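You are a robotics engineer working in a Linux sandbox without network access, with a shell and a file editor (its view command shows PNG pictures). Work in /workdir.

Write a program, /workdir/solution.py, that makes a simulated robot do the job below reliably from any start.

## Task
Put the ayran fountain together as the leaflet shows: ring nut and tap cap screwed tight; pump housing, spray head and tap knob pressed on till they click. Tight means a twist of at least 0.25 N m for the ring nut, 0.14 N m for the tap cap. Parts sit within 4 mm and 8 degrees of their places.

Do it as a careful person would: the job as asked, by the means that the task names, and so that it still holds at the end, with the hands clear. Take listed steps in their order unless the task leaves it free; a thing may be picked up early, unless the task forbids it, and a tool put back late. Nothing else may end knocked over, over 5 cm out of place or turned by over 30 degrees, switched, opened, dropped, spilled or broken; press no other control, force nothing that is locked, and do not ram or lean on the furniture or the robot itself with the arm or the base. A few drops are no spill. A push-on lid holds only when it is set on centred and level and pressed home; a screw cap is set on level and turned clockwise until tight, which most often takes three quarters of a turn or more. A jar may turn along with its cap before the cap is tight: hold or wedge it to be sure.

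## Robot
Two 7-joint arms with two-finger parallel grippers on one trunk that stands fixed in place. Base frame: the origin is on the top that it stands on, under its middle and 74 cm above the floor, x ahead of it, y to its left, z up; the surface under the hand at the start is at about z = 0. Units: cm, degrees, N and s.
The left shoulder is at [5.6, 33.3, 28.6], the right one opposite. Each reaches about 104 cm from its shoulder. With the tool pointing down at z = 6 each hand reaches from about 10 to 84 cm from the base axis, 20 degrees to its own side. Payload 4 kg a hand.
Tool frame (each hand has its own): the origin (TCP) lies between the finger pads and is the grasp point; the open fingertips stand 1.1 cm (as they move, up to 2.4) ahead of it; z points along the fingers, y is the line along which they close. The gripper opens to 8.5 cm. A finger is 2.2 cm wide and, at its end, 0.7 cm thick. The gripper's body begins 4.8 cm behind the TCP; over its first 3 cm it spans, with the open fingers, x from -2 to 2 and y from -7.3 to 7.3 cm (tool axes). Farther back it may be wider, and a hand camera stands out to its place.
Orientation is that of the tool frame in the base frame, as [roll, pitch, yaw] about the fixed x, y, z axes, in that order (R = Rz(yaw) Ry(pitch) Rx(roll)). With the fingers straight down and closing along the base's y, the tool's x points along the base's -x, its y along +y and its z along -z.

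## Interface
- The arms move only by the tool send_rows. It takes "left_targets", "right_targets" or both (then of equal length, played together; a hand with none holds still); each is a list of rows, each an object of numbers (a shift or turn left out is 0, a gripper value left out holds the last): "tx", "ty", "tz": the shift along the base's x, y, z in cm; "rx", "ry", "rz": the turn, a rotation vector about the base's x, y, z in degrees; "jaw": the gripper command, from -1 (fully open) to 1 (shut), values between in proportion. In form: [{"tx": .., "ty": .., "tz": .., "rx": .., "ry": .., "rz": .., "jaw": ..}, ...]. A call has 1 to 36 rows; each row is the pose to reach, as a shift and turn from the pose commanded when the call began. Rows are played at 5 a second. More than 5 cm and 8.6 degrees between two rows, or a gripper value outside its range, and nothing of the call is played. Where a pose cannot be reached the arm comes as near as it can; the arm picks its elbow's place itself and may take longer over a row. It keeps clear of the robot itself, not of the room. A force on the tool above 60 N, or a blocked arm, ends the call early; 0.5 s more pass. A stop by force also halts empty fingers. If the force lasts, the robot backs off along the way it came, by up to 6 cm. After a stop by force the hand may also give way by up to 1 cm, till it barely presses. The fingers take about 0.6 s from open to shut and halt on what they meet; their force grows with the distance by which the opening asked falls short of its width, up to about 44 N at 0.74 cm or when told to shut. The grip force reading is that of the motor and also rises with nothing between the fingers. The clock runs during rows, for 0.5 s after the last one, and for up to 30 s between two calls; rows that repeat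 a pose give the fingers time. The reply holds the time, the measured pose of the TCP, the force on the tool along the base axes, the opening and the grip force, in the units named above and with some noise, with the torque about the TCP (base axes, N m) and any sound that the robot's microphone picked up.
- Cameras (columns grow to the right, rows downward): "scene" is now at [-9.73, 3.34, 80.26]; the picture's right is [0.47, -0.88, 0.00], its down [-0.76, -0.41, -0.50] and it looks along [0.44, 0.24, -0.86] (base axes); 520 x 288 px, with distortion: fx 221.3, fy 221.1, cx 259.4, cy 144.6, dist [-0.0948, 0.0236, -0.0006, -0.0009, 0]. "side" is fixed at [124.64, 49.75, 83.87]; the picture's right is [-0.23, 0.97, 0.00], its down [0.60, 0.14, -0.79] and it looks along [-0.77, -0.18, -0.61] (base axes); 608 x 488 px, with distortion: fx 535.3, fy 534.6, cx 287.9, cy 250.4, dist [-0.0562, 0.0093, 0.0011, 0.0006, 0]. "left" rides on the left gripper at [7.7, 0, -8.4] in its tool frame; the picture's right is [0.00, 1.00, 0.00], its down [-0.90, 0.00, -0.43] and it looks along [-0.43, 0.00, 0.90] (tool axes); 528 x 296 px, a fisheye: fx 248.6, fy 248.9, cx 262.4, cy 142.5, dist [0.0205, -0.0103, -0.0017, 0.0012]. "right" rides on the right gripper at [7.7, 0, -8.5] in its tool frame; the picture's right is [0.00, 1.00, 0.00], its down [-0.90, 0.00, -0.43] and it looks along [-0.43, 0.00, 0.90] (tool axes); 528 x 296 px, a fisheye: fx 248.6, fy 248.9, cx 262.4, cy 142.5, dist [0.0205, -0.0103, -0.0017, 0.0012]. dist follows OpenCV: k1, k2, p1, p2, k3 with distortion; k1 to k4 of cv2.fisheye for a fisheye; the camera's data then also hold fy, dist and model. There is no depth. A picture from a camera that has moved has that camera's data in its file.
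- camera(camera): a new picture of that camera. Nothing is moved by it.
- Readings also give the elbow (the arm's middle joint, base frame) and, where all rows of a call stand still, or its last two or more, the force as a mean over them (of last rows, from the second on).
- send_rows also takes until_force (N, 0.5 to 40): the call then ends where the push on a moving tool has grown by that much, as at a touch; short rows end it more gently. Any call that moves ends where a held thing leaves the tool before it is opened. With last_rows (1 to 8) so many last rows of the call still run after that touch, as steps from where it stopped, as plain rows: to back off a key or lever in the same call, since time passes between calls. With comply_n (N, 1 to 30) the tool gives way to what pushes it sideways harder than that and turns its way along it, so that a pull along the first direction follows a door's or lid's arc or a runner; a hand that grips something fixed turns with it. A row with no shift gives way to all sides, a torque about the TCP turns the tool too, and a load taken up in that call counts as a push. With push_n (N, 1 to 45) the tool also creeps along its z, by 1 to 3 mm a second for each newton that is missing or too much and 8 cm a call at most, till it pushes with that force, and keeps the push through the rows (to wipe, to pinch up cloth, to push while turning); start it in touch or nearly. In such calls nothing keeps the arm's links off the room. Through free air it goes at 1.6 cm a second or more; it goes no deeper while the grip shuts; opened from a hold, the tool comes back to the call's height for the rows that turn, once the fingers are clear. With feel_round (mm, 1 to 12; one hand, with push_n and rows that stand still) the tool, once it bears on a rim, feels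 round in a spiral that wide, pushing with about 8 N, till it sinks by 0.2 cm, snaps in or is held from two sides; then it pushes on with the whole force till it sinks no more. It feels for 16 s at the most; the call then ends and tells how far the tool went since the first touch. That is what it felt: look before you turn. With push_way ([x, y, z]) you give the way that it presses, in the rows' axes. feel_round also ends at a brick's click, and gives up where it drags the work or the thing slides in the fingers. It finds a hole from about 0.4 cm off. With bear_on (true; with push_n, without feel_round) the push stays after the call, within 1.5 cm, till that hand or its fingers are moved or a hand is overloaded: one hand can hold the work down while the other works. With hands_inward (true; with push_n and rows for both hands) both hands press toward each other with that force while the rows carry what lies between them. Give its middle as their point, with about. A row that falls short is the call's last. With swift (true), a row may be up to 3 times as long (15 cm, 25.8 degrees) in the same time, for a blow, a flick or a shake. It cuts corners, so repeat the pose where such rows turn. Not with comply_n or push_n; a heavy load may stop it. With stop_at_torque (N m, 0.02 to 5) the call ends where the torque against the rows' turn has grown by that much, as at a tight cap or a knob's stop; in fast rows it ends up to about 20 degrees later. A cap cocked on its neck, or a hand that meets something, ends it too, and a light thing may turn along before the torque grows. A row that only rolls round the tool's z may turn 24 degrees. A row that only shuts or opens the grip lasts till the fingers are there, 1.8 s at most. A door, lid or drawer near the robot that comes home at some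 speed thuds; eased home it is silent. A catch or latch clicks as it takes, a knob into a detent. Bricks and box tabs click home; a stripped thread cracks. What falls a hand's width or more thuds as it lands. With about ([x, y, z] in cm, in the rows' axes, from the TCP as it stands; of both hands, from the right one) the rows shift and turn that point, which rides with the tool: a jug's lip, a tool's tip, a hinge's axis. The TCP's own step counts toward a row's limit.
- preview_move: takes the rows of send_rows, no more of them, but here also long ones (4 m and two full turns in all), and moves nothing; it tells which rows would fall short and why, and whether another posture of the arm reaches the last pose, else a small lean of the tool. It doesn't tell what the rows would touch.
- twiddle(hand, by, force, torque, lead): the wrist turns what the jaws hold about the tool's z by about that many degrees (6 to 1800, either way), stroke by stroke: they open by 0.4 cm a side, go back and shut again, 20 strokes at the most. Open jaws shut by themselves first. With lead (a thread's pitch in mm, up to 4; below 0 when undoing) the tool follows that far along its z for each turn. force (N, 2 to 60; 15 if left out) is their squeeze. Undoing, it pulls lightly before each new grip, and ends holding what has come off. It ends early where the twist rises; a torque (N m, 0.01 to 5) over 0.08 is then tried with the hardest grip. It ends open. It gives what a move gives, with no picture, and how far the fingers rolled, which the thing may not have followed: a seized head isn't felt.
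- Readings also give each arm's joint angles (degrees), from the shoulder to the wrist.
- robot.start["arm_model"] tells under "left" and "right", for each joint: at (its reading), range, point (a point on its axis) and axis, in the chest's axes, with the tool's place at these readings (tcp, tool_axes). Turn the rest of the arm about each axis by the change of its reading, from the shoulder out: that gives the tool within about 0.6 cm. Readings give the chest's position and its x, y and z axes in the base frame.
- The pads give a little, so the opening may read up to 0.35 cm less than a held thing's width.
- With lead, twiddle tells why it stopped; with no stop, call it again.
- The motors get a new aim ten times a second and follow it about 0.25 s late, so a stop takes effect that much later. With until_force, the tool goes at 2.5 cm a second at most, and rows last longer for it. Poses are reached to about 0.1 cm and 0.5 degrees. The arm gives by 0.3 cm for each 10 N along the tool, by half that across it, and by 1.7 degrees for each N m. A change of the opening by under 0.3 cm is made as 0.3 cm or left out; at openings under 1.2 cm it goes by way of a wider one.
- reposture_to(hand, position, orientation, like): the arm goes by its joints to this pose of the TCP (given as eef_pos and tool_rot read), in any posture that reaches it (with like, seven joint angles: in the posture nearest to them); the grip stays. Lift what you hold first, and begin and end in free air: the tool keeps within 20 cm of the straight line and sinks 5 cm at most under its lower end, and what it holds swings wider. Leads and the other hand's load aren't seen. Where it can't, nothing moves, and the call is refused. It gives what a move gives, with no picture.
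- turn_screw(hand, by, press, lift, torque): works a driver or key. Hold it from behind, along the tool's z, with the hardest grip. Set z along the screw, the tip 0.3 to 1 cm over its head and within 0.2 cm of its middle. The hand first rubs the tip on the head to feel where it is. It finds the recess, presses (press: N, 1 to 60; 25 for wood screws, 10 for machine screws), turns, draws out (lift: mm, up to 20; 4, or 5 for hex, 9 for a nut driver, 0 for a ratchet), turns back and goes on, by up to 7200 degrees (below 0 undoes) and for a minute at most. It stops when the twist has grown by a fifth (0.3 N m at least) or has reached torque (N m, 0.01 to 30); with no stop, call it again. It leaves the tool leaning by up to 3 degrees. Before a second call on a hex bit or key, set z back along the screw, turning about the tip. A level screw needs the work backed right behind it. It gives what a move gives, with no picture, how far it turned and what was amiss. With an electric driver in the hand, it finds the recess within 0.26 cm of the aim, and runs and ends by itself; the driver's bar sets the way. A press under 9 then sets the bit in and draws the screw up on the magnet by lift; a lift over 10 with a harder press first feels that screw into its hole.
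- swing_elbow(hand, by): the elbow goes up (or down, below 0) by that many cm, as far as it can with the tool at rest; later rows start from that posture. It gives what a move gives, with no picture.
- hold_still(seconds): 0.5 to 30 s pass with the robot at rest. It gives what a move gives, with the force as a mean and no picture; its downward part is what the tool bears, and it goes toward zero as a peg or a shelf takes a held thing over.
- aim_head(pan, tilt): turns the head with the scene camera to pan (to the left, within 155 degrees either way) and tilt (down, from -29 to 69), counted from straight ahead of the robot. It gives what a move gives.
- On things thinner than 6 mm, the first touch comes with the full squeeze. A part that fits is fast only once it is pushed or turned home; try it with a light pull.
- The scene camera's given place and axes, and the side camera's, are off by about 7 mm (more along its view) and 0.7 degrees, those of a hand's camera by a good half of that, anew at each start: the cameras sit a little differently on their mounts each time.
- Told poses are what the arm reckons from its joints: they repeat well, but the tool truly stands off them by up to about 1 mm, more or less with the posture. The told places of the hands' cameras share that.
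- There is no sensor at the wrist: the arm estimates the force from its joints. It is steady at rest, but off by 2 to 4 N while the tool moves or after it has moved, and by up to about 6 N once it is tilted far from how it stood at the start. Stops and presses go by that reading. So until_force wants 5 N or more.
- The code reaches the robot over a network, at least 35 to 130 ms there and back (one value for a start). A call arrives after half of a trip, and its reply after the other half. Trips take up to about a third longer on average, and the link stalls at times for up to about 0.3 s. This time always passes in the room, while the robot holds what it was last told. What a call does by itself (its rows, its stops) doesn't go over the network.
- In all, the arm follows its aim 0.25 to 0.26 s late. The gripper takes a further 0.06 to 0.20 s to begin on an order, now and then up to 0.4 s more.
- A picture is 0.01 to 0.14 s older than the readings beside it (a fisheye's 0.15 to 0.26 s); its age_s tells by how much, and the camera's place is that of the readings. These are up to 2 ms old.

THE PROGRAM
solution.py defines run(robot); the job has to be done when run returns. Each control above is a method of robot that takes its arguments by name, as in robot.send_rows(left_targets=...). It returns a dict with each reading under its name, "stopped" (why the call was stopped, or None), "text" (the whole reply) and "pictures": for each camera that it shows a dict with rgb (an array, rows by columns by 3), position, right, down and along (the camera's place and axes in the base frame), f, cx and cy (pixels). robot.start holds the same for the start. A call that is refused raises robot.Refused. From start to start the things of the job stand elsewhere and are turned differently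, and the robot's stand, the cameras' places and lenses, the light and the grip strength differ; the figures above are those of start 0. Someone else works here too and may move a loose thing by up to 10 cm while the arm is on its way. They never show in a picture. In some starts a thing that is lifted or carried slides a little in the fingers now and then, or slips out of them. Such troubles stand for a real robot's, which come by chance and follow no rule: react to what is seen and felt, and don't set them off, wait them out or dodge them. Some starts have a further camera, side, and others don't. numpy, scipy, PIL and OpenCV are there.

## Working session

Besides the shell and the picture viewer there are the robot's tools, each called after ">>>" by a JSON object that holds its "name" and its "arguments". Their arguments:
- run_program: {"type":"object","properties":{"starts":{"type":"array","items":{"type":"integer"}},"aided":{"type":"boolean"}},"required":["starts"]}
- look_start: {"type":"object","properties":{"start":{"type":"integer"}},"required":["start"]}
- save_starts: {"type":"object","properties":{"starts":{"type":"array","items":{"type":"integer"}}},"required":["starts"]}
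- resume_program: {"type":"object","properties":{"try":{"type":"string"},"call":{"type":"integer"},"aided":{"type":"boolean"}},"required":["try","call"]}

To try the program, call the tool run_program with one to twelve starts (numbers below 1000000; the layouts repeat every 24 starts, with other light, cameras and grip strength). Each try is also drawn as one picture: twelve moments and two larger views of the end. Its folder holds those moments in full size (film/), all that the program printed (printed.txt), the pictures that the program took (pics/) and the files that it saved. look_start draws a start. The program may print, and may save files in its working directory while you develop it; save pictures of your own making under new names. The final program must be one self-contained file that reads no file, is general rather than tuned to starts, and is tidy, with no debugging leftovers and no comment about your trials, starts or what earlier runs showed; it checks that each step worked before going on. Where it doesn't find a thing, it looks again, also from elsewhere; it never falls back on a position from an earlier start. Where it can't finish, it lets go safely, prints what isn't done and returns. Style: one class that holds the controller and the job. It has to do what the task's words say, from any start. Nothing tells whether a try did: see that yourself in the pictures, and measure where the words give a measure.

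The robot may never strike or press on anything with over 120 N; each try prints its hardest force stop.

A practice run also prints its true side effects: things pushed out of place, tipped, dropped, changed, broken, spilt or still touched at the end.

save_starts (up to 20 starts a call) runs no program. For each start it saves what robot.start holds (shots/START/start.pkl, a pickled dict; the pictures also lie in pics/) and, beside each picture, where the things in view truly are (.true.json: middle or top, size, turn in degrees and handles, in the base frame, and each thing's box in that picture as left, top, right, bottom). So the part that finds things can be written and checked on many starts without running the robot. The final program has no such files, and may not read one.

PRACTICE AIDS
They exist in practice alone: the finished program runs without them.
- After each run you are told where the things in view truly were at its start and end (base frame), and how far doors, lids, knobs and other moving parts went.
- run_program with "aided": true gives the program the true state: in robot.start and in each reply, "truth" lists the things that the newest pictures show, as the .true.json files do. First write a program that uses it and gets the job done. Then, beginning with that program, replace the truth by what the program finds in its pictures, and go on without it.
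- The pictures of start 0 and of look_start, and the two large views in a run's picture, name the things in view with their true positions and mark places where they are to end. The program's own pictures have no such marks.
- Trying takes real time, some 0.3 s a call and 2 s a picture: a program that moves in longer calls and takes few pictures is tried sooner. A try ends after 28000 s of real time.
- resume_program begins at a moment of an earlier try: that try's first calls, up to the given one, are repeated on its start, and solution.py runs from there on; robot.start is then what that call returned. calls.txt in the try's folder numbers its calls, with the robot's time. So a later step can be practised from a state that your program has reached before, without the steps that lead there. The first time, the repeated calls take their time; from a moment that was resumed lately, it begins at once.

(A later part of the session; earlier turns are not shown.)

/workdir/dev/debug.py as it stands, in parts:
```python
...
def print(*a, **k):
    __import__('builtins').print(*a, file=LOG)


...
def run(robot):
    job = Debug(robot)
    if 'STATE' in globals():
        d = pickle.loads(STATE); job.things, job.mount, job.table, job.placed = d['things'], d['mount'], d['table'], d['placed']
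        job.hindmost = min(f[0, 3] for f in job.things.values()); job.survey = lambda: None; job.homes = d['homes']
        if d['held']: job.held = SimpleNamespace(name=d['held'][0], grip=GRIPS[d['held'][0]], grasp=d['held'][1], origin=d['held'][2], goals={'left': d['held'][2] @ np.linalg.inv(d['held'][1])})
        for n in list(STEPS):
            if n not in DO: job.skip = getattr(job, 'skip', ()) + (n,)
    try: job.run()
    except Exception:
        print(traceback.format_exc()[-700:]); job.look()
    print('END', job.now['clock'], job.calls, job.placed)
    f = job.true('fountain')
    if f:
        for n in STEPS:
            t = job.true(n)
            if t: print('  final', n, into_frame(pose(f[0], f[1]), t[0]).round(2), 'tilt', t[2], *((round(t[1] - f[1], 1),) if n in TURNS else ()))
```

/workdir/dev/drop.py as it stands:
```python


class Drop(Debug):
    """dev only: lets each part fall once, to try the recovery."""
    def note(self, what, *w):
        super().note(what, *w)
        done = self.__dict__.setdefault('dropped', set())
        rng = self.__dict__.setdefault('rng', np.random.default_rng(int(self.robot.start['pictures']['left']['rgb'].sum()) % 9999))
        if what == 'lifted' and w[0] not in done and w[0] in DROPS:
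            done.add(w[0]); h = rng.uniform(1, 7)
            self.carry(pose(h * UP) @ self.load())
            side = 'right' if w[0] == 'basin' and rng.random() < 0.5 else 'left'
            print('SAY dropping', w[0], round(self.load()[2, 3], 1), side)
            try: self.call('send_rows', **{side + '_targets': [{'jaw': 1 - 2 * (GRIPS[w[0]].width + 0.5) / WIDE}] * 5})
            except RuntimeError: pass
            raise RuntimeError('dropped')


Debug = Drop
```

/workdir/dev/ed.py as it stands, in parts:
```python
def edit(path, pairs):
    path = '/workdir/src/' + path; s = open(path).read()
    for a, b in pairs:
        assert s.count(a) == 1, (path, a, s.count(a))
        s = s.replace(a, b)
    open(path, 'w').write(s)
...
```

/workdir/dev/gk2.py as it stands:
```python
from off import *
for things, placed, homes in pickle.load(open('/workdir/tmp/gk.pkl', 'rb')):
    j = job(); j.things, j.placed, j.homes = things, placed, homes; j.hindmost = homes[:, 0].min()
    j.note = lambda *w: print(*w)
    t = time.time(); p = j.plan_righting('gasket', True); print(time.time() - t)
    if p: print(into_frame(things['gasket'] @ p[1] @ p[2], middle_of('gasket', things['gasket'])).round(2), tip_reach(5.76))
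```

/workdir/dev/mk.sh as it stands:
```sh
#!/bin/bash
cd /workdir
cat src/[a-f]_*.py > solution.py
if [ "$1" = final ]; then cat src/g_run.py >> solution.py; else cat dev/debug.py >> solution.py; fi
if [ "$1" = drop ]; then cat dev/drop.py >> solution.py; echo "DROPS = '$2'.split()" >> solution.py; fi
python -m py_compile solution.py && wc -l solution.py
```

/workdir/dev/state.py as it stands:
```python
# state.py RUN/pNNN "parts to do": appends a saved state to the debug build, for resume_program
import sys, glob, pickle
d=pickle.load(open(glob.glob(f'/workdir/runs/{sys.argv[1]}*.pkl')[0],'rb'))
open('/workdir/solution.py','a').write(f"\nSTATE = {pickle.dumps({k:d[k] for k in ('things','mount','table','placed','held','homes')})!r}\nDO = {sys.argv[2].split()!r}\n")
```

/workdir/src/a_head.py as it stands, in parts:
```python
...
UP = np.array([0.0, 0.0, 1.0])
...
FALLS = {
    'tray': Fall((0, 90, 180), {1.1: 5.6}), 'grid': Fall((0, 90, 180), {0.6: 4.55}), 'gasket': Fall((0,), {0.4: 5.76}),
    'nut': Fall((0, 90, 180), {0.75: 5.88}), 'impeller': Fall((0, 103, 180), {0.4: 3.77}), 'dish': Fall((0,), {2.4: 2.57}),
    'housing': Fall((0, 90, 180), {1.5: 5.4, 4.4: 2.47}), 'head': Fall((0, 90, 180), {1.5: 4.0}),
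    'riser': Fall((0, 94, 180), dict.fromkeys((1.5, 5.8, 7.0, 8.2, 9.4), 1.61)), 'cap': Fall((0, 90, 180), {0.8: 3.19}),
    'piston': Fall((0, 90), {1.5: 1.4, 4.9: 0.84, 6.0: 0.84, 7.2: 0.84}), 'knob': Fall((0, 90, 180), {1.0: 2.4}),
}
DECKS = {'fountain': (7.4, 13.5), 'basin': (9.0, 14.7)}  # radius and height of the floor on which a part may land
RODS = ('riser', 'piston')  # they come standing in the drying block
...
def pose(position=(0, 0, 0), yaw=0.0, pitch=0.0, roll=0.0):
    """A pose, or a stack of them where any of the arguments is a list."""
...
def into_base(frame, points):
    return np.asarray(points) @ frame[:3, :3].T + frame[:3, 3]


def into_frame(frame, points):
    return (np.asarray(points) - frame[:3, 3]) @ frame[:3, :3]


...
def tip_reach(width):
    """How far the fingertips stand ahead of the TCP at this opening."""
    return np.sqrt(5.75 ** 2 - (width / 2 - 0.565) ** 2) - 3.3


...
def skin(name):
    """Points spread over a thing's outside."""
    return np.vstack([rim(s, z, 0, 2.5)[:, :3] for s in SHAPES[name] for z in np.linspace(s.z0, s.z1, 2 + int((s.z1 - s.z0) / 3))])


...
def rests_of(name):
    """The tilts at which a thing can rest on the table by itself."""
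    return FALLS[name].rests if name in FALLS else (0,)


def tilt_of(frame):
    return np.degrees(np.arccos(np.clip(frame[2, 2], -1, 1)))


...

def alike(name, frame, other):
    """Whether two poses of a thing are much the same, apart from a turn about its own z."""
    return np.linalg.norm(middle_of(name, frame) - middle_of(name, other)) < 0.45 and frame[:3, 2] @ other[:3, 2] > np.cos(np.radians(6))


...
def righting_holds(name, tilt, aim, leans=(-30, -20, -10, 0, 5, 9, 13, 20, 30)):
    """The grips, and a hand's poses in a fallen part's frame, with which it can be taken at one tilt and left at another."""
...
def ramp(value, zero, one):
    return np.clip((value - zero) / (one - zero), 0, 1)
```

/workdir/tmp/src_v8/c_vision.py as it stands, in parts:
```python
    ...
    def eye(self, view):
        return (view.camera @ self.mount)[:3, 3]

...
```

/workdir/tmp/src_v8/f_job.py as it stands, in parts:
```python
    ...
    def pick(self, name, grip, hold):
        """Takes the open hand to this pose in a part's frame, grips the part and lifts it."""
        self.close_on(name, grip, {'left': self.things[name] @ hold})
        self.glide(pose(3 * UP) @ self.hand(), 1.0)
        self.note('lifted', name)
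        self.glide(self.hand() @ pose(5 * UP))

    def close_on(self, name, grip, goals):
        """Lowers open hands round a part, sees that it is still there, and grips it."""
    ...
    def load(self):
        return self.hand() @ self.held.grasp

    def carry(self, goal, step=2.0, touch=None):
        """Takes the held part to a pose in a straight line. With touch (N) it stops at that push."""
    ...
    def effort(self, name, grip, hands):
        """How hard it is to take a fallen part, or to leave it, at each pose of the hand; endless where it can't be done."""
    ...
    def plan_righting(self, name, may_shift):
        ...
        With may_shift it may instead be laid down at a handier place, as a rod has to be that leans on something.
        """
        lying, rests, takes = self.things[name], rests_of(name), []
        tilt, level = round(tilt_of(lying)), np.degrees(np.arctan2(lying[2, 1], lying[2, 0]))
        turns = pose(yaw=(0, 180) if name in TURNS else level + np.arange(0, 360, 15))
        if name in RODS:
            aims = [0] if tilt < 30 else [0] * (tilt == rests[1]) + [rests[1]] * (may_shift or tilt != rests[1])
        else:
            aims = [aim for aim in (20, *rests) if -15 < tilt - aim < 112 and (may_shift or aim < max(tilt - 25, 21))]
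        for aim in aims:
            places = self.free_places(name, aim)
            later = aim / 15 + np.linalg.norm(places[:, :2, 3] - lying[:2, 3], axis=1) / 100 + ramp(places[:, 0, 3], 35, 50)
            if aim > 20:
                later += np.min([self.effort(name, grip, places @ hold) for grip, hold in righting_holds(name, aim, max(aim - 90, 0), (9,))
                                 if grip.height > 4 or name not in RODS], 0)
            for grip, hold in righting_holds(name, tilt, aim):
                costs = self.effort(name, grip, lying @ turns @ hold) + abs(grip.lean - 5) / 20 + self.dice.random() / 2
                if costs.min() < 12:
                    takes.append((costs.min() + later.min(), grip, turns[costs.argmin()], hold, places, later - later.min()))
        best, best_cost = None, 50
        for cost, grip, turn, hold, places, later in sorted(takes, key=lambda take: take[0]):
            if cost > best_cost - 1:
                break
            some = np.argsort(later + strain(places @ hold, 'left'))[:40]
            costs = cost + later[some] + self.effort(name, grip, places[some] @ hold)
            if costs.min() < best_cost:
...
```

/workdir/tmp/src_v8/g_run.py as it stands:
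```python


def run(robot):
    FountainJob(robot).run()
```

View /workdir/tmp/m.png

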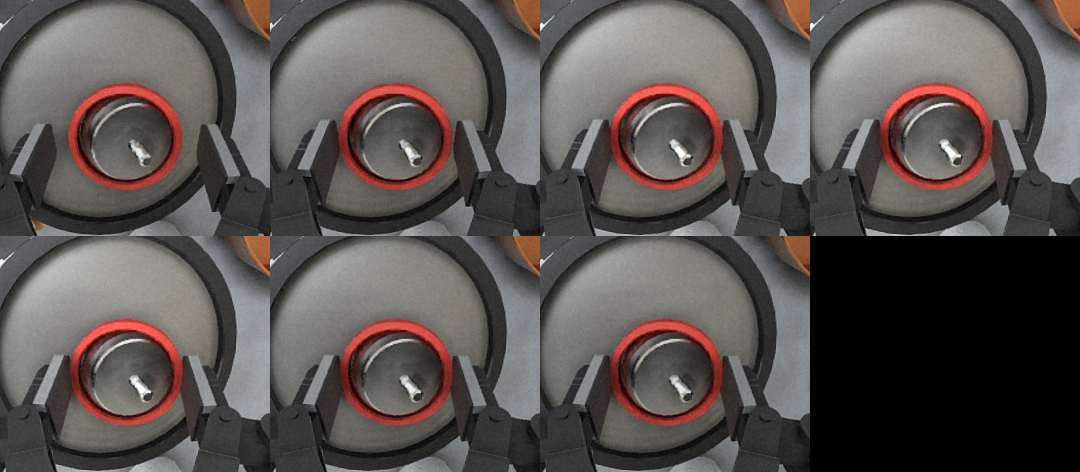

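```bash
cd /workdir/dev && python - <<'E'
from ed import *
edit('a_head.py', [("""def alike(name, frame, other):""", """def levelled(name, frame):
    \"\"\"A leaning thing's pose once it is turned upright about the highest point of its foot.\"\"\"
    foot = into_base(frame, skin(name)[skin(name)[:, 2] == 0])
    pivot, turn = foot[foot[:, 2].argmax()], np.eye(4)
    turn[:3, :3] = Rotation.align_vectors(UP, frame[:3, 2])[0].as_matrix()
    return pose(pivot) @ turn @ pose(-pivot) @ frame


def alike(name, frame, other):""")])
edit('f_job.py', [("""        self.close_on(name, grip, {'left': self.things[name] @ hold})
""", """        self.close_on(name, grip, {'left': self.things[name] @ hold})
        if 1 < tilt_of(self.load()) < 60:  # a cocked part jams if it is pulled straight up
            self.carry(pose(0.3 * UP) @ levelled(name, self.load()), 0.2)
"""),
("""                costs = self.effort(name, grip, lying @ turns @ hold) + abs(grip.lean - 5) / 20 + self.dice.random() / 2
""", """                shallow = ramp(into_frame(hold, grip.height * UP)[2] + tip_reach(grip.width), 0.3, 0)
                costs = self.effort(name, grip, lying @ turns @ hold) + abs(grip.lean - 5) / 20 + 2 * shallow + self.dice.random() / 2
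""")])
E
python gk2.py; python -c "import scipy; print(scipy.__version__)"
```

```text
righting gasket 18 cost 3.2 least 3.1 (0, 0.4, 9, array([2.2]), array([  34.,   26.,   18., -213.,    0.,   18.]), array([  38.,   47.,    2., -150.,    0.,    0.]))
1.1876609325408936
[ 0.02 -0.   -1.74] 1.9633900672475342
righting gasket 22 cost 3.0 least 3.0 (0, 0.4, 9, array([1.7]), array([  34.,   26.,   18., -198.,   -2.,   22.]), array([  38.,   47.,    2., -150.,   -2.,    0.]))
0.9873344898223877
[-0.02 -0.   -1.78] 1.9633900672475342
righting gasket 26 cost 3.6 least 3.6 (0, 0.4, 5, array([1.9]), array([  33.,   26.,   18., -160.,  -20.,   24.]), array([  38.,   47.,    2., -150.,   -8.,    0.]))
1.0109641551971436
[-0.11 -0.   -1.87] 1.9633900672475342
righting gasket 50 cost 3.8 least 3.7 (0, 0.4, 9, array([1.1]), array([  25.,   23.,   17., -273.,  -66.,   -0.]), array([  40.,   41.,    2., -150.,  -16.,    0.]))
0.7736175060272217
[-0.26 -0.   -1.97] 1.9633900672475342
righting gasket 50 cost 5.3 least 4.0 (0, 0.4, 30, array([1.4]), array([  23.,   25.,   18., -343.,    6.,   12.]), array([ 51.,  56.,   2., -60.,  55.,  -0.]))
0.6435232162475586
[ 0.98 -0.   -1.75] 1.9633900672475342
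righting gasket 23 cost 6.8 least 6.8 (0, 0.4, -30, array([2.6]), array([  25.,   27.,   18., -170.,  -27.,   23.]), array([  41.,   42.,    2., -150.,  -41.,    0.]))
0.663752555847168
[-0.78  0.   -1.95] 1.9633900672475342
righting gasket 36 cost 5.4 least 5.0 (0, 0.4, -30, array([1.4]), array([  24.,   27.,   18., -188.,  -19.,   26.]), array([  41.,   42.,    2., -150.,  -48.,    0.]))
0.5877623558044434
[-0.89 -0.   -1.86] 1.9633900672475342
1.16.1
```

```bash
cd /workdir/dev && python - <<'E'
from ed import *
edit('f_job.py', [("tip_reach(grip.width), 0.3, 0)", "tip_reach(grip.width), 0.7, 0)"), ("2 * shallow", "3 * shallow")])
E
python gk2.py; python - <<'E'
from off import *
for n in FALLS:
    for tilt in {*rests_of(n)} - {0}:
        for aim in (20, *rests_of(n)):
            if -15 < tilt - aim < 112 and aim < tilt:
                print(n, tilt, aim, [(g.height, g.lean, round(float(into_frame(h, g.height * UP)[2] + tip_reach(g.width)), 1)) for g, h in righting_holds(n, tilt, aim)][:9])
E
```

```text
righting gasket 18 cost 4.8 least 4.7 (0, 0.4, 9, array([2.2]), array([  34.,   26.,   18., -213.,    0.,   18.]), array([  38.,   47.,    2., -150.,    0.,    0.]))
1.4934947490692139
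[ 0.02 -0.   -1.74] 1.9633900672475342
righting gasket 22 cost 4.4 least 4.3 (0, 0.4, 5, array([1.5]), array([  34.,   26.,   18., -199.,   -6.,   22.]), array([  38.,   47.,    2., -150.,   -6.,    0.]))
1.4653148651123047
[-0.08 -0.   -1.84] 1.9633900672475342
righting gasket 26 cost 4.9 least 4.9 (0, 0.4, 5, array([1.9]), array([  33.,   26.,   18., -160.,  -20.,   24.]), array([  38.,   47.,    2., -150.,   -8.,    0.]))
1.4236540794372559
[-0.11 -0.   -1.87] 1.9633900672475342
righting gasket 50 cost 4.8 least 4.8 (0, 0.4, 9, array([1.1]), array([  25.,   23.,   17., -273.,  -66.,   -0.]), array([  40.,   41.,    2., -150.,  -16.,    0.]))
0.9706833362579346
[-0.26 -0.   -1.97] 1.9633900672475342
righting gasket 50 cost 6.7 least 5.5 (0, 0.4, 20, array([1.3]), array([  23.,   25.,   18., -345.,   -4.,   12.]), array([ 51.,  56.,   2., -60.,  45.,  -0.]))
0.6495590209960938
[ 0.84  0.   -1.9 ] 1.9633900672475342
righting gasket 23 cost 7.9 least 7.9 (20, 0.4, 0, array([5.7]), array([  25.,   26.,   17., -217.,    2.,    0.]), array([  40.,   41.,    2., -150.,   -2.,    0.]))
0.6180963516235352
[-0.01  0.   -1.09] 1.9633900672475342
righting gasket 36 cost 6.7 least 6.3 (0, 0.4, -30, array([1.4]), array([  24.,   27.,   18., -188.,  -19.,   26.]), array([  41.,   42.,    2., -150.,  -48.,    0.]))
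0.5003795623779297
[-0.89 -0.   -1.86] 1.9633900672475342
tray 90 20 [(1.1, -30, 0.9), (1.1, -20, 0.9), (1.1, -10, 0.9), (1.1, 0, 0.9), (1.1, 5, 0.9), (1.1, 9, 0.9), (1.1, 13, 0.9), (1.1, 20, 0.9), (1.1, 30, 0.9)]
tray 90 0 [(1.1, -30, 0.8), (1.1, -20, 0.7), (1.1, -10, 0.6), (1.1, 0, 0.6), (1.1, 5, 0.6), (1.1, 9, 0.6), (1.1, 13, 0.6), (1.1, 20, 0.6), (1.1, 30, 0.7)]
tray 180 90 [(1.1, -30, 0.7), (1.1, -20, 0.6), (1.1, -10, 0.6), (1.1, 0, 0.6), (1.1, 5, 0.6), (1.1, 9, 0.6), (1.1, 13, 0.7), (1.1, 20, 0.7), (1.1, 30, 0.8)]
grid 90 20 [(0.6, -30, 0.9), (0.6, -20, 0.9), (0.6, -10, 0.9), (0.6, 0, 0.9), (0.6, 5, 0.9), (0.6, 9, 0.9), (0.6, 13, 0.9), (0.6, 20, 0.9), (0.6, 30, 0.9)]
grid 90 0 [(0.6, -30, 0.7), (0.6, -20, 0.5), (0.6, -10, 0.3), (0.6, 0, 0.2), (0.6, 5, 0.2), (0.6, 9, 0.2), (0.6, 13, 0.1), (0.6, 20, 0.1), (0.6, 30, 0.2)]
grid 180 90 [(0.6, -30, 0.9), (0.6, -20, 0.9), (0.6, -10, 0.8), (0.6, 0, 0.8), (0.6, 5, 0.8), (0.6, 9, 0.8), (0.6, 13, 0.8), (0.6, 20, 0.8), (0.6, 30, 0.9)]
nut 90 20 [(0.75, -30, 0.9), (0.75, -20, 0.9), (0.75, -10, 0.9), (0.75, 0, 0.9), (0.75, 5, 0.9), (0.75, 9, 0.9), (0.75, 13, 0.9), (0.75, 20, 0.9), (0.75, 30, 0.9)]
nut 90 0 [(0.75, -30, 0.7), (0.75, -20, 0.6), (0.75, -10, 0.4), (0.75, 0, 0.3), (0.75, 5, 0.3), (0.75, 9, 0.3), (0.75, 13, 0.3), (0.75, 20, 0.3), (0.75, 30, 0.4)]
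nut 180 90 [(0.75, -30, 0.3), (0.75, -20, 0.2), (0.75, -10, 0.2), (0.75, 0, 0.3), (0.75, 5, 0.3), (0.75, 9, 0.4), (0.75, 13, 0.4), (0.75, 20, 0.6), (0.75, 30, 0.7)]
impeller 180 103 [(0.4, -30, 0.9), (0.4, -20, 0.8), (0.4, -10, 0.7), (0.4, 0, 0.7), (0.4, 5, 0.7), (0.4, 9, 0.7), (0.4, 13, 0.7), (0.4, 20, 0.7), (0.4, 30, 0.8)]
impeller 103 20 [(0.4, -30, 0.8), (0.4, -20, 0.7), (0.4, -10, 0.6), (0.4, 0, 0.5), (0.4, 5, 0.5), (0.4, 9, 0.5), (0.4, 13, 0.5), (0.4, 20, 0.6), (0.4, 30, 0.7)]
impeller 103 0 [(0.4, -30, 0.8), (0.4, -20, 0.6), (0.4, -10, 0.4), (0.4, 0, 0.2), (0.4, 5, 0.1), (0.4, 9, 0.0), (0.4, 13, 0.0), (0.4, -10, 0.0), (0.4, 0, 0.2)]
housing 90 20 [(1.5, -30, 0.9), (1.5, -20, 0.9), (1.5, -10, 0.9), (1.5, 0, 0.9), (1.5, 5, 0.9), (1.5, 9, 0.9), (1.5, 13, 0.9), (1.5, 20, 0.9), (1.5, 30, 0.9)]
housing 90 0 [(1.5, -30, 0.9), (1.5, -20, 0.9), (1.5, -10, 0.9), (1.5, 0, 0.9), (1.5, 5, 0.9), (1.5, 9, 0.9), (1.5, 13, 0.9), (1.5, 20, 0.9), (1.5, 30, 0.9)]
housing 180 90 [(1.5, -30, 0.9), (1.5, -20, 0.9), (1.5, -10, 0.9), (1.5, 0, 0.9), (1.5, 5, 0.9), (1.5, 9, 0.9), (1.5, 13, 0.9), (1.5, 20, 0.9), (1.5, 30, 0.9)]
head 90 20 [(1.5, -30, 0.9), (1.5, -20, 0.9), (1.5, -10, 0.9), (1.5, 0, 0.9), (1.5, 5, 0.9), (1.5, 9, 0.9), (1.5, 13, 0.9), (1.5, 20, 0.9), (1.5, 30, 0.9)]
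head 90 0 [(1.5, -30, 0.9), (1.5, -20, 0.9), (1.5, -10, 0.9), (1.5, 0, 0.9), (1.5, 5, 0.9), (1.5, 9, 0.9), (1.5, 13, 0.9), (1.5, 20, 0.9), (1.5, 30, 0.9)]
head 180 90 [(1.5, -30, 0.8), (1.5, -20, 0.7), (1.5, -10, 0.6), (1.5, 0, 0.6), (1.5, 5, 0.7), (1.5, 9, 0.7), (1.5, 13, 0.7), (1.5, 20, 0.8), (1.5, 30, 0.8)]
riser 180 94 [(1.5, -30, 0.9), (1.5, -20, 0.9), (1.5, -10, 0.8), (1.5, 0, 0.8), (1.5, 5, 0.8), (1.5, 9, 0.9), (1.5, 13, 0.9), (1.5, 20, 0.9), (1.5, 30, 0.9)]
riser 94 20 [(1.5, -30, 0.9), (1.5, -20, 0.9), (1.5, -10, 0.9), (1.5, 0, 0.9), (1.5, 5, 0.8), (1.5, 9, 0.8), (1.5, 13, 0.8), (1.5, 20, 0.9), (1.5, 30, 0.9)]
riser 94 0 [(1.5, -30, 0.9), (1.5, -20, 0.9), (1.5, -10, 0.8), (1.5, 0, 0.8), (1.5, 5, 0.8), (1.5, 9, 0.8), (1.5, 13, 0.8), (1.5, 20, 0.9), (1.5, 30, 0.9)]
cap 90 20 [(0.8, -30, 0.8), (0.8, -20, 0.7), (0.8, -10, 0.7), (0.8, 0, 0.7), (0.8, 5, 0.7), (0.8, 9, 0.8), (0.8, 13, 0.8), (0.8, 20, 0.9), (0.8, 30, 0.9)]
cap 90 0 [(0.8, -30, 0.7), (0.8, -20, 0.6), (0.8, -10, 0.5), (0.8, 0, 0.4), (0.8, 5, 0.3), (0.8, 9, 0.3), (0.8, 13, 0.3), (0.8, 20, 0.3), (0.8, 30, 0.4)]
cap 180 90 [(0.8, -30, 0.4), (0.8, -20, 0.3), (0.8, -10, 0.3), (0.8, 0, 0.3), (0.8, 5, 0.4), (0.8, 9, 0.4), (0.8, 13, 0.5), (0.8, 20, 0.6), (0.8, 30, 0.7)]
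piston 90 20 [(1.5, -30, 0.5), (1.5, -20, 0.3), (1.5, -10, 0.2), (1.5, 0, 0.2), (1.5, 5, 0.3), (1.5, 9, 0.3), (1.5, 13, 0.3), (1.5, 20, 0.4), (1.5, 30, 0.6)]
piston 90 0 [(1.5, -30, 0.3), (1.5, -20, 0.2), (1.5, -10, 0.2), (1.5, 0, 0.2), (1.5, 5, 0.3), (1.5, 9, 0.4), (1.5, 13, 0.4), (1.5, 20, 0.6), (1.5, 30, 0.7)]
knob 90 20 [(1.0, -30, 0.8), (1.0, -20, 0.7), (1.0, -10, 0.6), (1.0, 0, 0.6), (1.0, 5, 0.6), (1.0, 9, 0.6), (1.0, 13, 0.7), (1.0, 20, 0.7), (1.0, 30, 0.8)]
knob 90 0 [(1.0, -30, 0.7), (1.0, -20, 0.5), (1.0, -10, 0.3), (1.0, 0, 0.2), (1.0, 5, 0.2), (1.0, 9, 0.3), (1.0, 13, 0.3), (1.0, 20, 0.4), (1.0, 30, 0.5)]
knob 180 90 [(1.0, -30, 0.8), (1.0, -20, 0.7), (1.0, -10, 0.6), (1.0, 0, 0.5), (1.0, 5, 0.5), (1.0, 9, 0.5), (1.0, 13, 0.6), (1.0, 20, 0.6), (1.0, 30, 0.8)]
```

```bash
cd /workdir/dev && python - <<'E'
from ed import *
edit('f_job.py', [("""                shallow = ramp(into_frame(hold, grip.height * UP)[2] + tip_reach(grip.width), 0.7, 0)
""", ""), (" + 3 * shallow", ""),
("""        else:
            aims = [aim for aim in (20, *rests) if -15 < tilt - aim < 112 and (may_shift or aim < max(tilt - 25, 21))]
""", """        elif tilt < COCKED:
            aims = [20]  # let go at a slant, from which it drops upright, it can be gripped deeply
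        else:
            aims = [aim for aim in (20, *rests) if -15 < tilt - aim < 112 and (may_shift or aim < tilt - 25)]
"""), ("tilt_of(self.load()) < 60:", "tilt_of(self.load()) < COCKED:")])
edit('a_head.py', [("DECKS = {", "COCKED = 60  # up to this tilt a part counts as caught on its seat or on another thing\nDECKS = {")])
E
python gk2.py
```

```text
righting gasket 18 cost 6.2 least 6.0 (20, 0.4, 5, array([4.3]), array([  33.,   25.,   17., -137.,    7.,    5.]), array([  38.,   47.,    2., -240.,    4.,    0.]))
0.5699789524078369
[ 0.01  0.   -1.09] 1.9633900672475342
righting gasket 22 cost 6.0 least 5.8 (20, 0.4, 5, array([4.1]), array([  33.,   25.,   17., -107.,    4.,   -0.]), array([  38.,   47.,    2., -240.,    6.,    0.]))
0.5556981563568115
[ 0.01  0.   -1.09] 1.9633900672475342
righting gasket 26 cost 6.4 least 6.3 (20, 0.4, 5, array([4.5]), array([  33.,   25.,   17., -108.,    2.,    7.]), array([  38.,   47.,    2., -240.,    8.,    0.]))
0.5190446376800537
[ 0.01 -0.   -1.09] 1.9633900672475342
righting gasket 50 cost 5.4 least 5.1 (20, 0.4, 5, array([3.2]), array([  25.,   25.,   17., -273.,  -10.,   -0.]), array([ 40.,  41.,   2., -90.,  20.,   0.]))
0.45407891273498535
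[ 0.02 -0.   -1.09] 1.9633900672475342
righting gasket 50 cost 6.4 least 6.1 (20, 0.4, 5, array([4.2]), array([  24.,   25.,   17., -346.,   -9.,   12.]), array([ 40.,  41.,   2., -90.,  20.,   0.]))
0.3587632179260254
[ 0.02 -0.   -1.09] 1.9633900672475342
righting gasket 23 cost 7.9 least 7.9 (20, 0.4, 0, array([5.7]), array([  25.,   26.,   17., -217.,    2.,    0.]), array([  40.,   41.,    2., -150.,   -2.,    0.]))
0.3310246467590332
[-0.01  0.   -1.09] 1.9633900672475342
righting gasket 36 cost 7.0 least 7.0 (20, 0.4, -10, array([4.3]), array([  25.,   26.,   17., -218.,   -2.,   -0.]), array([  40.,   41.,    2., -150.,  -18.,    0.]))
0.3094031810760498
[-0.02 -0.   -1.08] 1.9633900672475342
```

```bash
cd /workdir && sed -i "s/job.survey = lambda: None; job.homes = d\['homes'\]/job.survey = lambda: None; job.homes = d['homes']; job.unsure = True/" dev/debug.py && dev/mk.sh && python dev/state.py 043_start316/p049 gasket
```

```text
1557 solution.py
```

>>> {"name": "resume_program", "arguments": {"try": "043_start316", "call": 125, "aided": true}}

```text
start 316: the program ran to its end; ended at 976 s after 468 calls; force stops 0; side effects: fountain gasket on the floor; picture: runs/045_start316/film.png
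truly, at the start (base frame, cm): ayran fountain middle [37.7, 25.5, 9.4], turned 94.0 degrees; drip tray middle [48.2, 43.5, 1.1], turned 105.0 degrees; drip grid middle [49.9, 58.0, 1.0], turned 108.0 degrees; basin gasket middle [38.0, 46.7, 0.4], turned 110.0 degrees; copper basin middle [34.0, -5.5, 3.0], turned 64.0 degrees; impeller middle [39.1, 65.1, 0.9], turned 70.0 degrees; riser tube middle [25.0, 41.8, 5.8], turned 78.0 degrees; froth dish middle [28.3, 61.5, 1.7], turned 107.0 degrees; tap piston middle [26.2, 47.2, 4.6], turned 78.0 degrees; ring nut middle [39.7, 55.4, 0.8], turned 89.0 degrees; pump housing middle [40.5, 73.3, 2.6], turned 87.0 degrees; spray head middle [27.6, 76.2, 1.4], turned 77.0 degrees; tap cap middle [46.9, 68.0, 0.8], turned 78.0 degrees; tap knob middle [33.9, 81.2, 1.2], turned 120.0 degrees; leaflet middle [3.2, 63.2, 13.3], turned 81.0 degrees
truly, at the end (base frame, cm): ayran fountain middle [46.9, 35.8, 9.4], turned 54.0 degrees; drip tray middle [55.2, 29.6, 2.3], turned 54.0 degrees; drip grid middle [55.1, 29.5, 3.6], turned 55.0 degrees; basin gasket middle [99.6, 57.2, -73.6], turned 60.0 degrees; copper basin middle [34.0, -5.5, 3.0], turned 64.0 degrees; impeller middle [39.0, 65.2, 0.9], turned 71.0 degrees; riser tube middle [25.0, 41.8, 5.8], turned 78.0 degrees; froth dish middle [28.3, 61.5, 1.7], turned 107.0 degrees; tap piston middle [26.2, 47.2, 4.6], turned 78.0 degrees; ring nut middle [41.6, 61.1, 0.8], turned 114.0 degrees; pump housing middle [40.5, 73.3, 2.6], turned 87.0 degrees; spray head middle [27.6, 76.2, 1.4], turned 77.0 degrees; tap cap middle [46.9, 68.0, 0.8], turned 78.0 degrees; tap knob middle [33.9, 81.2, 1.2], turned 120.0 degrees
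```

```bash
cd /workdir && grep -v -E "travel|lie|cand" runs/045_start316/log.txt | cut -c1-200 | head -40; dev/mk.sh && python dev/state.py 043_start317/p048 gasket
```

```text
[0] ==== gasket t=194.5
[2] sighted fountain p1 sup 0.91 shift [-0.03 -0.01] err [-0.07 -0.11 -0.  ] yaw 0.0
[9] on seat gasket [ 0.12  0.11 -0.79] 18 0.95
[9] righting gasket 18 cost 6.2 least 6.1 (20, 0.4, 5, array([4.3]), array([  33.,   25.,   17., -138.,    7.,    5.]), array([  38.,   47.,    2., -240.,    4.,    0.]))
[16] send_rows stopped: stopped in row 6 (left hand): the held thing left the tool; the commanded pose is now the measured one | heard None
[17] SAY gasket: it slipped out of the fingers | widths 0.0 8.51 hand [  33.    25.    21.4 -138.7   24.     0.3] true (array([34.2, 24.7, 13.4]), -32.0, 47)
[19] ==== gasket t=230.1
[21] sighted fountain p8 sup 0.88 shift [-0.02 -0.01] err [-0.05 -0.11 -0.  ] yaw 0.2
[28] on seat gasket [ 0.45 -0.21 -2.23] 12 0.59
[28] righting gasket 12 cost 12.2 least 11.5 (20, 0.4, 20, array([8.8]), array([  34.,   25.,   16., -163.,   -7.,    6.]), array([  38.,   47.,    3., -240.,   24.,    0.]))
[37] MOVED ayran fountain [37.7, 25.5, 9.4] [36.8, 25.3, 11.4] 8
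[37] MOVED drip tray [47.9, 26.3, 2.3] [46.1, 25.8, 3.1] 8
[37] MOVED drip grid [47.9, 26.2, 3.6] [46.2, 25.8, 4.3] 8
[39] MOVED ayran fountain [36.8, 25.3, 11.4] [36.3, 25.3, 16.3] 9
[39] MOVED drip tray [46.0, 25.8, 3.0] [45.4, 25.9, 7.7] 9
[39] MOVED drip grid [46.1, 25.8, 4.3] [45.6, 25.8, 9.0] 9
[40] MOVED ayran fountain [36.3, 25.3, 16.3] [46.0, 36.8, 9.4] 0
[40] MOVED drip tray [45.4, 25.9, 7.7] [54.3, 30.8, 2.3] 0
[40] MOVED drip grid [45.6, 25.8, 9.0] [54.3, 30.8, 3.6] 0
[40] MOVED ring nut [39.7, 55.4, 0.8] [41.6, 61.1, 0.8] 0
[40] send_rows stopped: None | heard thud, thud, thud
[42] MOVED ayran fountain [46.1, 36.7, 9.4] [46.6, 36.3, 9.4] 0
[42] MOVED drip tray [54.5, 30.6, 2.3] [54.9, 30.1, 2.3] 0
[42] MOVED drip grid [54.4, 30.6, 3.6] [54.8, 30.0, 3.6] 0
[43] MOVED ayran fountain [46.6, 36.3, 9.4] [46.9, 35.8, 9.4] 0
[43] MOVED drip tray [54.9, 30.1, 2.3] [55.2, 29.6, 2.3] 0
[43] MOVED drip grid [54.8, 30.0, 3.6] [55.1, 29.6, 3.6] 0
[45] feel gasket 4.06116937669884
[47] set gasket 1.51 true (array([ 99.6,  57.2, -74. ]), -30.0, 0)
[106] SAY gasket: the gasket is nowhere to be seen | widths 8.51 8.51 hand [  30.1  -14.1   36.  -180.1    0.2   -0.1] true (array([ 99.6,  57.2, -74. ]), -30.0, 0)
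[106] ==== gasket t=391.3
[108] sighted fountain p34 sup 0.12 shift [-0.17 -0.67] err [-10.25 -14.03  -0.  ] yaw 35.6
[123] inspected fountain p40 support 0.89 tilt 0 at [43.26 38.45  0.  ] true [46.9, 35.8, 9.4] 0
[178] SAY gasket: the gasket is nowhere to be seen | widths 8.51 8.51 hand [  29.9  -14.1   36.  -179.9    0.2   -0.1] true (array([ 99.6,  57.2, -74. ]), -30.0, 0)
[180] ==== gasket t=529.7
[182] sighted fountain p59 sup 0.91 shift [-0.01 -0.01] err [-0.01  0.    0.  ] yaw -0.0
[236] SAY gasket: the gasket is nowhere to be seen | widths 8.51 8.51 hand [  30.1  -14.1   36.  -180.3   -0.    -0.2] true (array([ 99.6,  57.2, -74. ]), -30.0, 0)
[238] ==== gasket t=619.8
[240] sighted fountain p78 sup 0.90 shift [-0.02 -0.04] err [-0.02 -0.03  0.  ] yaw -0.1
[294] SAY gasket: the gasket is nowhere to be seen | widths 8.51 8.51 hand [  30.   -14.    36.  -180.     0.2   -0.1] true (array([ 99.6,  57.2, -74. ]), -30.0, 0)
1557 solution.py
```

>>> {"name": "resume_program", "arguments": {"try": "043_start317", "call": 130, "aided": true}}

```text
start 317: the program ran to its end; ended at 666 s after 195 calls; force stops 0; side effects: none; picture: runs/046_start317/film.png
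truly, at the start (base frame, cm): ayran fountain middle [29.5, 25.5, 9.4], turned 87.0 degrees; drip tray middle [51.1, 41.5, 1.1], turned 91.0 degrees; drip grid middle [50.6, 56.6, 1.0], turned 77.0 degrees; basin gasket middle [40.1, 41.2, 0.4], turned 102.0 degrees; copper basin middle [37.1, -4.7, 3.0], turned 107.0 degrees; impeller middle [37.9, 64.0, 0.9], turned 91.0 degrees; riser tube middle [29.6, 44.1, 5.8], turned 79.0 degrees; froth dish middle [28.0, 60.1, 1.7], turned 94.0 degrees; tap piston middle [30.6, 49.6, 4.6], turned 79.0 degrees; ring nut middle [39.2, 53.8, 0.8], turned 106.0 degrees; pump housing middle [38.7, 71.2, 2.6], turned 86.0 degrees; spray head middle [31.0, 75.6, 1.4], turned 71.0 degrees; tap cap middle [48.4, 68.2, 0.8], turned 105.0 degrees; tap knob middle [41.0, 77.7, 1.2], turned 81.0 degrees; drying block middle [30.1, 46.9, 1.4], turned 79.0 degrees
truly, at the end (base frame, cm): ayran fountain middle [29.3, 25.7, 9.4], turned 88.0 degrees; drip tray middle [39.5, 25.2, 2.3], turned 88.0 degrees; drip grid middle [39.6, 25.2, 3.6], turned 88.0 degrees; basin gasket middle [24.8, 25.8, 13.9], turned -143.0 degrees; copper basin middle [37.1, -4.7, 3.0], turned 107.0 degrees; impeller middle [37.9, 64.0, 0.9], turned 91.0 degrees; riser tube middle [26.7, 45.3, 5.8], turned 63.0 degrees; froth dish middle [28.0, 60.1, 1.7], turned 94.0 degrees; tap piston middle [29.3, 50.3, 4.6], turned 62.0 degrees; ring nut middle [39.2, 53.8, 0.8], turned 106.0 degrees; pump housing middle [38.7, 71.2, 2.6], turned 86.0 degrees; spray head middle [31.0, 75.6, 1.4], turned 71.0 degrees; tap cap middle [48.4, 68.2, 0.8], turned 105.0 degrees; tap knob middle [41.0, 77.7, 1.2], turned 81.0 degrees; drying block middle [27.9, 47.9, 1.4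], turned 62.0 degrees
```

```bash
cd /workdir && grep -v -E "travel|lie|cand" runs/046_start317/log.txt | cut -c1-200 | head -40
```

```text
[0] ==== gasket t=221.9
[2] sighted fountain p1 sup 0.83 shift [-0.01 -0.02] err [-0.01 -0.02  0.  ] yaw -0.1
[9] on seat gasket [-0.35 -0.23 -2.39] 18 0.65
[9] righting gasket 18 cost 50 least 0 None
[9] nudge gasket 156.3 [  22.2   22.1   14.2 -543.2    3.8  -16.3  103.9]
[12] ==== gasket t=247.6
[14] sighted fountain p7 sup 0.83 shift [-0.01 -0.02] err [-0.01 -0.01  0.  ] yaw -0.3
[21] on seat gasket [-0.29 -0.42 -2.08] 13 0.55
[35] inspected gasket p17 support 0.82 tilt 50 at [24.99 24.71  0.  ] true [25.0, 24.7, 16.0] 50
[35] righting gasket 50 cost 5.5 least 5.2 (20, 0.4, 5, array([3.1]), array([  25.,   24.,   17., -273.,  -10.,    0.]), array([ 40.,  41.,   2., -90.,  20.,   0.]))
[47] MOVED drip tray [39.8, 24.9, 2.3] [39.5, 25.3, 2.3] 0
[47] MOVED drip grid [39.9, 24.8, 3.6] [39.6, 25.2, 3.6] 0
[47] MOVED riser tube [29.6, 44.1, 5.8] [26.7, 45.3, 5.8] 0
[47] MOVED tap piston [30.6, 49.6, 4.6] [29.3, 50.3, 4.6] 0
[47] MOVED drying block [30.1, 46.9, 1.4] [27.9, 47.9, 1.4] 0
[51] feel gasket 2.3463024914369384
[52] send_rows stopped: stopped in row 2 (left hand): it sank and bears again, or is held from two sides; the commanded pose is now the measured one | heard None
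[53] set gasket 1.19 true (array([40.1, 40.9, -0.1]), -197.0, 2)
[70] inspected gasket p26 support 0.93 tilt 0 at [40.04 40.83  0.  ] true [40.0, 40.9, 0.4] 0
[70] plan gasket [13.5 13.5] [0. 0. 0.]
[74] sighted gasket p27 sup 0.87 shift [-0.03 -0.01] err [ 0.01 -0.08  0.  ]
[78] sighted gasket p28 sup 0.75 shift [-0.   -0.01] err [ 0.01 -0.09  0.  ]
[87] sighted fountain p32 sup 0.76 shift [-0.26  0.02] err [-0.05 -0.09  0.  ] yaw -0.1
[87] sighted fountain p32 sup 0.76 shift [-0.26  0.02] err [-0.05 -0.09  0.  ] yaw -0.1
[87] line up [-0.04 -0.03  0.07 -1.9   1.51] 0.84
[90] set gasket 16.81 true (array([24.7, 25.8, 16.6]), -231.0, 3)
[94] pressed gasket 7 2.74  5.01
[95] pressed gasket 12 2.65  5.04
[98] pressed gasket 7 2.42  5.04
[99] pressed gasket 14 2.25  5.04
[102] pressed gasket 7 2.71  5.04
[103] pressed gasket 20 2.38  5.04
[106] pressed gasket 7 2.26  5.04
[107] pressed gasket 30 2.28  4.73
[110] pressed gasket 7 2.71  5.01
[111] pressed gasket 40 1.86  5.12
[113] SAY gasket: it would not go home | widths 5.8 8.51 hand [  24.5   25.6   21.8 -194.7    0.4    0.5] true (array([24.7, 25.8, 14.7]), -232.0, 17)
[115] ==== gasket t=471.7
[117] sighted fountain p35 sup 0.88 shift [0.   0.04] err [-0.05 -0.06  0.  ] yaw 0.2
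[119] pressed gasket 7 2.66  5.04
```

```bash
cd /workdir && grep -v -E "travel|lie|cand" runs/046_start317/log.txt | cut -c1-200 | sed -n 40,90p; echo; sed -n 36,52p runs/046_start317/calls.txt | head -3; grep -E "^\[(3[5-9]|4[0-9]|5[0-3])\]" runs/046_start317/log.txt | cut -c1-220; echo; grep -E "^\[(9|1[0-7]|2[89]|3[0-9])\]" runs/045_start316/log.txt | cut -c1-250
```

```text
[119] pressed gasket 7 2.66  5.04
[120] pressed gasket 12 2.56  5.04
[124] pressed gasket 7 1.73  5.21
[125] send_rows stopped: stopped in row 2 (left hand): the held thing left the tool; the commanded pose is now the measured one | heard None
[126] SAY gasket: it slipped out of the fingers | widths 5.15 8.51 hand [  24.9   25.7   18.1 -269.9   -0.    -0.9] true (array([24.7, 25.8, 14.7]), -232.0, 16)
[128] ==== gasket t=498.0
[130] sighted fountain p37 sup 0.88 shift [0.02 0.03] err [-0.03 -0.07  0.  ] yaw 0.3
[134] pressed gasket 7 2.57  5.04
[135] pressed gasket 12 2.53  5.04
[138] pressed gasket 7 2.19  5.07
[139] pressed gasket 14 1.65  5.21
[142] pressed gasket 7 2.68  4.96
[143] pressed gasket 20 2.55  5.01
[146] pressed gasket 7 2.16  5.01
[147] pressed gasket 30 1.59  5.15
[150] pressed gasket 7 2.61  5.04
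[151] pressed gasket 40 2.25  5.91
[153] SAY gasket: it would not go home | widths 5.85 8.51 hand [  24.7   25.8   22.  -179.8    0.1    0.2] true (array([24.7, 25.8, 14.7]), -232.0, 17)
[155] ==== gasket t=568.3
[157] sighted fountain p39 sup 0.87 shift [0.01 0.04] err [-0.04 -0.05  0.  ] yaw -0.0
[159] pressed gasket 7 2.64  5.04
[160] pressed gasket 12 2.58  5.04
[164] pressed gasket 7 1.65  5.21
[165] pressed gasket 14 1.64  5.21
[168] pressed gasket 7 2.58  5.07
[169] pressed gasket 20 1.97  5.01
[172] pressed gasket 7 2.19  5.04
[173] pressed gasket 30 1.57  5.15
[176] pressed gasket 7 2.61  5.04
[177] pressed gasket 40 2.39  4.87
[179] SAY gasket: it would not go home | widths 5.85 8.51 hand [  24.7   26.    21.7 -180.1   -0.1    0.2] true (array([24.7, 25.8, 14.6]), -232.0, 17)
[181] ==== gasket t=634.5
[183] sighted fountain p41 sup 0.86 shift [0.02 0.03] err [-0.04 -0.07  0.  ] yaw 0.3
[185] pressed gasket 7 2.54  5.04
[186] pressed gasket 12 2.35  5.04
[189] pressed gasket 7 2.03  5.04
[190] pressed gasket 14 0.02  5.04
[193] sighted gasket p42 sup 0.83 shift [ 0.07 -0.03] err [ 0.02 -0.07  0.  ]
The fountain is put together.
END 666.2 195 ['tray', 'grid', 'gasket']
  final tray [14.71 -0.14  1.2 ] tilt 0 0.0
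  final grid [14.81 -0.14  2.6 ] tilt 0 0.0
  final gasket [-0.   -0.06 13.5 ] tilt 0
  final basin [ 10.8  -30.99   0.  ] tilt 0 19.0
  final nut [13.41 28.43  0.  ] tilt 0
  final impeller [11.76 38.58  0.  ] tilt 0
  final housing [12.31 45.8   0.  ] tilt 0
  final riser [ 1.22 19.5   0.5 ] tilt 0
  final dish [ 2.   34.33  0.  ] tilt 0
  final head [ 4.46 49.93  0.  ] tilt 0
  final piston [ 3.64 24.59  0.5 ] tilt 0

36 64.4 s camera
37 66.3 s send_rows
38 66.4 s camera
[35]       lie [(50, 16.1, 0.82, 169), (39, 16.0, 0.56, 57), (32, 15.4, 0.55, 42), (38, 16.2, 0.51, 32)]
[35] inspected gasket p17 support 0.82 tilt 50 at [24.99 24.71  0.  ] true [25.0, 24.7, 16.0] 50
[35] righting gasket 50 cost 5.5 least 5.2 (20, 0.4, 5, array([3.1]), array([  25.,   24.,   17., -273.,  -10.,    0.]), array([ 40.,  41.,   2., -90.,  20.,   0.]))
[35] travel left [  24.9   23.4   23.1 -273.   -10.2    0. ] cost 7 gap 5.1
[39] gripped gasket p18 w 5.8 stance [  25.    24.5   17.2 -273.2  -10.2    0.1] belief [ 0.3   0.01 -1.4 ] true [-0.53 -0.   -4.28] tilt 50 F [2.5, 2.7, 1.7]
[42] lifted gasket p19 w 2.69 stance [  25.1   24.7   22.7 -273.3   39.9    0. ] belief [ 0.3   0.01 -1.4 ] true [ 1.05  0.   -2.75] tilt 7 F [2.2, 0.0, -3.3]
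[44] travel left [ 39.9  39.8   8.2 -90.2  20.   -0. ] cost 44 gap 4.3
[47] MOVED drip tray [39.8, 24.9, 2.3] [39.5, 25.3, 2.3] 0
[47] MOVED drip grid [39.9, 24.8, 3.6] [39.6, 25.2, 3.6] 0
[47] MOVED riser tube [29.6, 44.1, 5.8] [26.7, 45.3, 5.8] 0
[47] MOVED tap piston [30.6, 49.6, 4.6] [29.3, 50.3, 4.6] 0
[47] MOVED drying block [30.1, 46.9, 1.4] [27.9, 47.9, 1.4] 0
[49] hover gasket p20 w 2.69 stance [ 39.9  40.9   5.4 -90.3  20.    0. ] belief [ 0.3   0.01 -1.4 ] true [ 1.22  0.06 -4.  ] tilt 26 to seat [ 0.04  0.04 -2.79] to axis [15.2  15.24] F [0.2, -0.8, 0.5]
[51] feel gasket 2.3463024914369384
[52] send_rows stopped: stopped in row 2 (left hand): it sank and bears again, or is held from two sides; the commanded pose is now the measured one | heard None
[53] set gasket 1.19 true (array([40.1, 40.9, -0.1]), -197.0, 2)

[9] on seat gasket [ 0.12  0.11 -0.79] 18 0.95
[9] righting gasket 18 cost 6.2 least 6.1 (20, 0.4, 5, array([4.3]), array([  33.,   25.,   17., -138.,    7.,    5.]), array([  38.,   47.,    2., -240.,    4.,    0.]))
[9] travel left [  32.4   25.2   23.2 -137.6    6.7    4.6] cost 19 gap 4.5
[13] gripped gasket p6 w 5.68 stance [  33.2   25.3   17.4 -137.6    6.6    4.8] belief [ 0.17  0.03 -1.51] true [ 0.2  -0.12 -2.46] tilt 18 F [-2.0, -0.1, -0.1]
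[16] send_rows stopped: stopped in row 6 (left hand): the held thing left the tool; the commanded pose is now the measured one | heard None
[17] SAY gasket: it slipped out of the fingers | widths 0.0 8.51 hand [  33.    25.    21.4 -138.7   24.     0.3] true (array([34.2, 24.7, 13.4]), -32.0, 47)
[28] on seat gasket [ 0.45 -0.21 -2.23] 12 0.59
[28] righting gasket 12 cost 12.2 least 11.5 (20, 0.4, 20, array([8.8]), array([  34.,   25.,   16., -163.,   -7.,    6.]), array([  38.,   47.,    3., -240.,   24.,    0.]))
[28] travel left [  34.4   26.    22.1 -163.4   -6.7    6.2] cost 16 gap 4.3
[34] gripped gasket p13 w 5.64 stance [  33.9   25.1   16.2 -164.1   -6.6    6. ] belief [ 0.09 -0.04 -1.82] true [-0.4   0.2  -2.52] tilt 49 F [-1.2, -3.3, 3.4]
[37] MOVED ayran fountain [37.7, 25.5, 9.4] [36.8, 25.3, 11.4] 8
[37] MOVED drip tray [47.9, 26.3, 2.3] [46.1, 25.8, 3.1] 8
[37] MOVED drip grid [47.9, 26.2, 3.6] [46.2, 25.8, 4.3] 8
[37] lifted gasket p14 w 5.54 stance [  33.6   25.    19.3 -163.6    3.9    0.1] belief [ 0.09 -0.04 -1.82] true [-0.12  0.16 -3.19] tilt 48 F [-1.0, -1.1, -24.2]
[39] MOVED ayran fountain [36.8, 25.3, 11.4] [36.3, 25.3, 16.3] 9
[39] MOVED drip tray [46.0, 25.8, 3.0] [45.4, 25.9, 7.7] 9
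[39] MOVED drip grid [46.1, 25.8, 4.3] [45.6, 25.8, 9.0] 9
[39] travel left [  37.    48.1    8.4 -240.7   24.    -0.5] cost 35 gap 3.1
```

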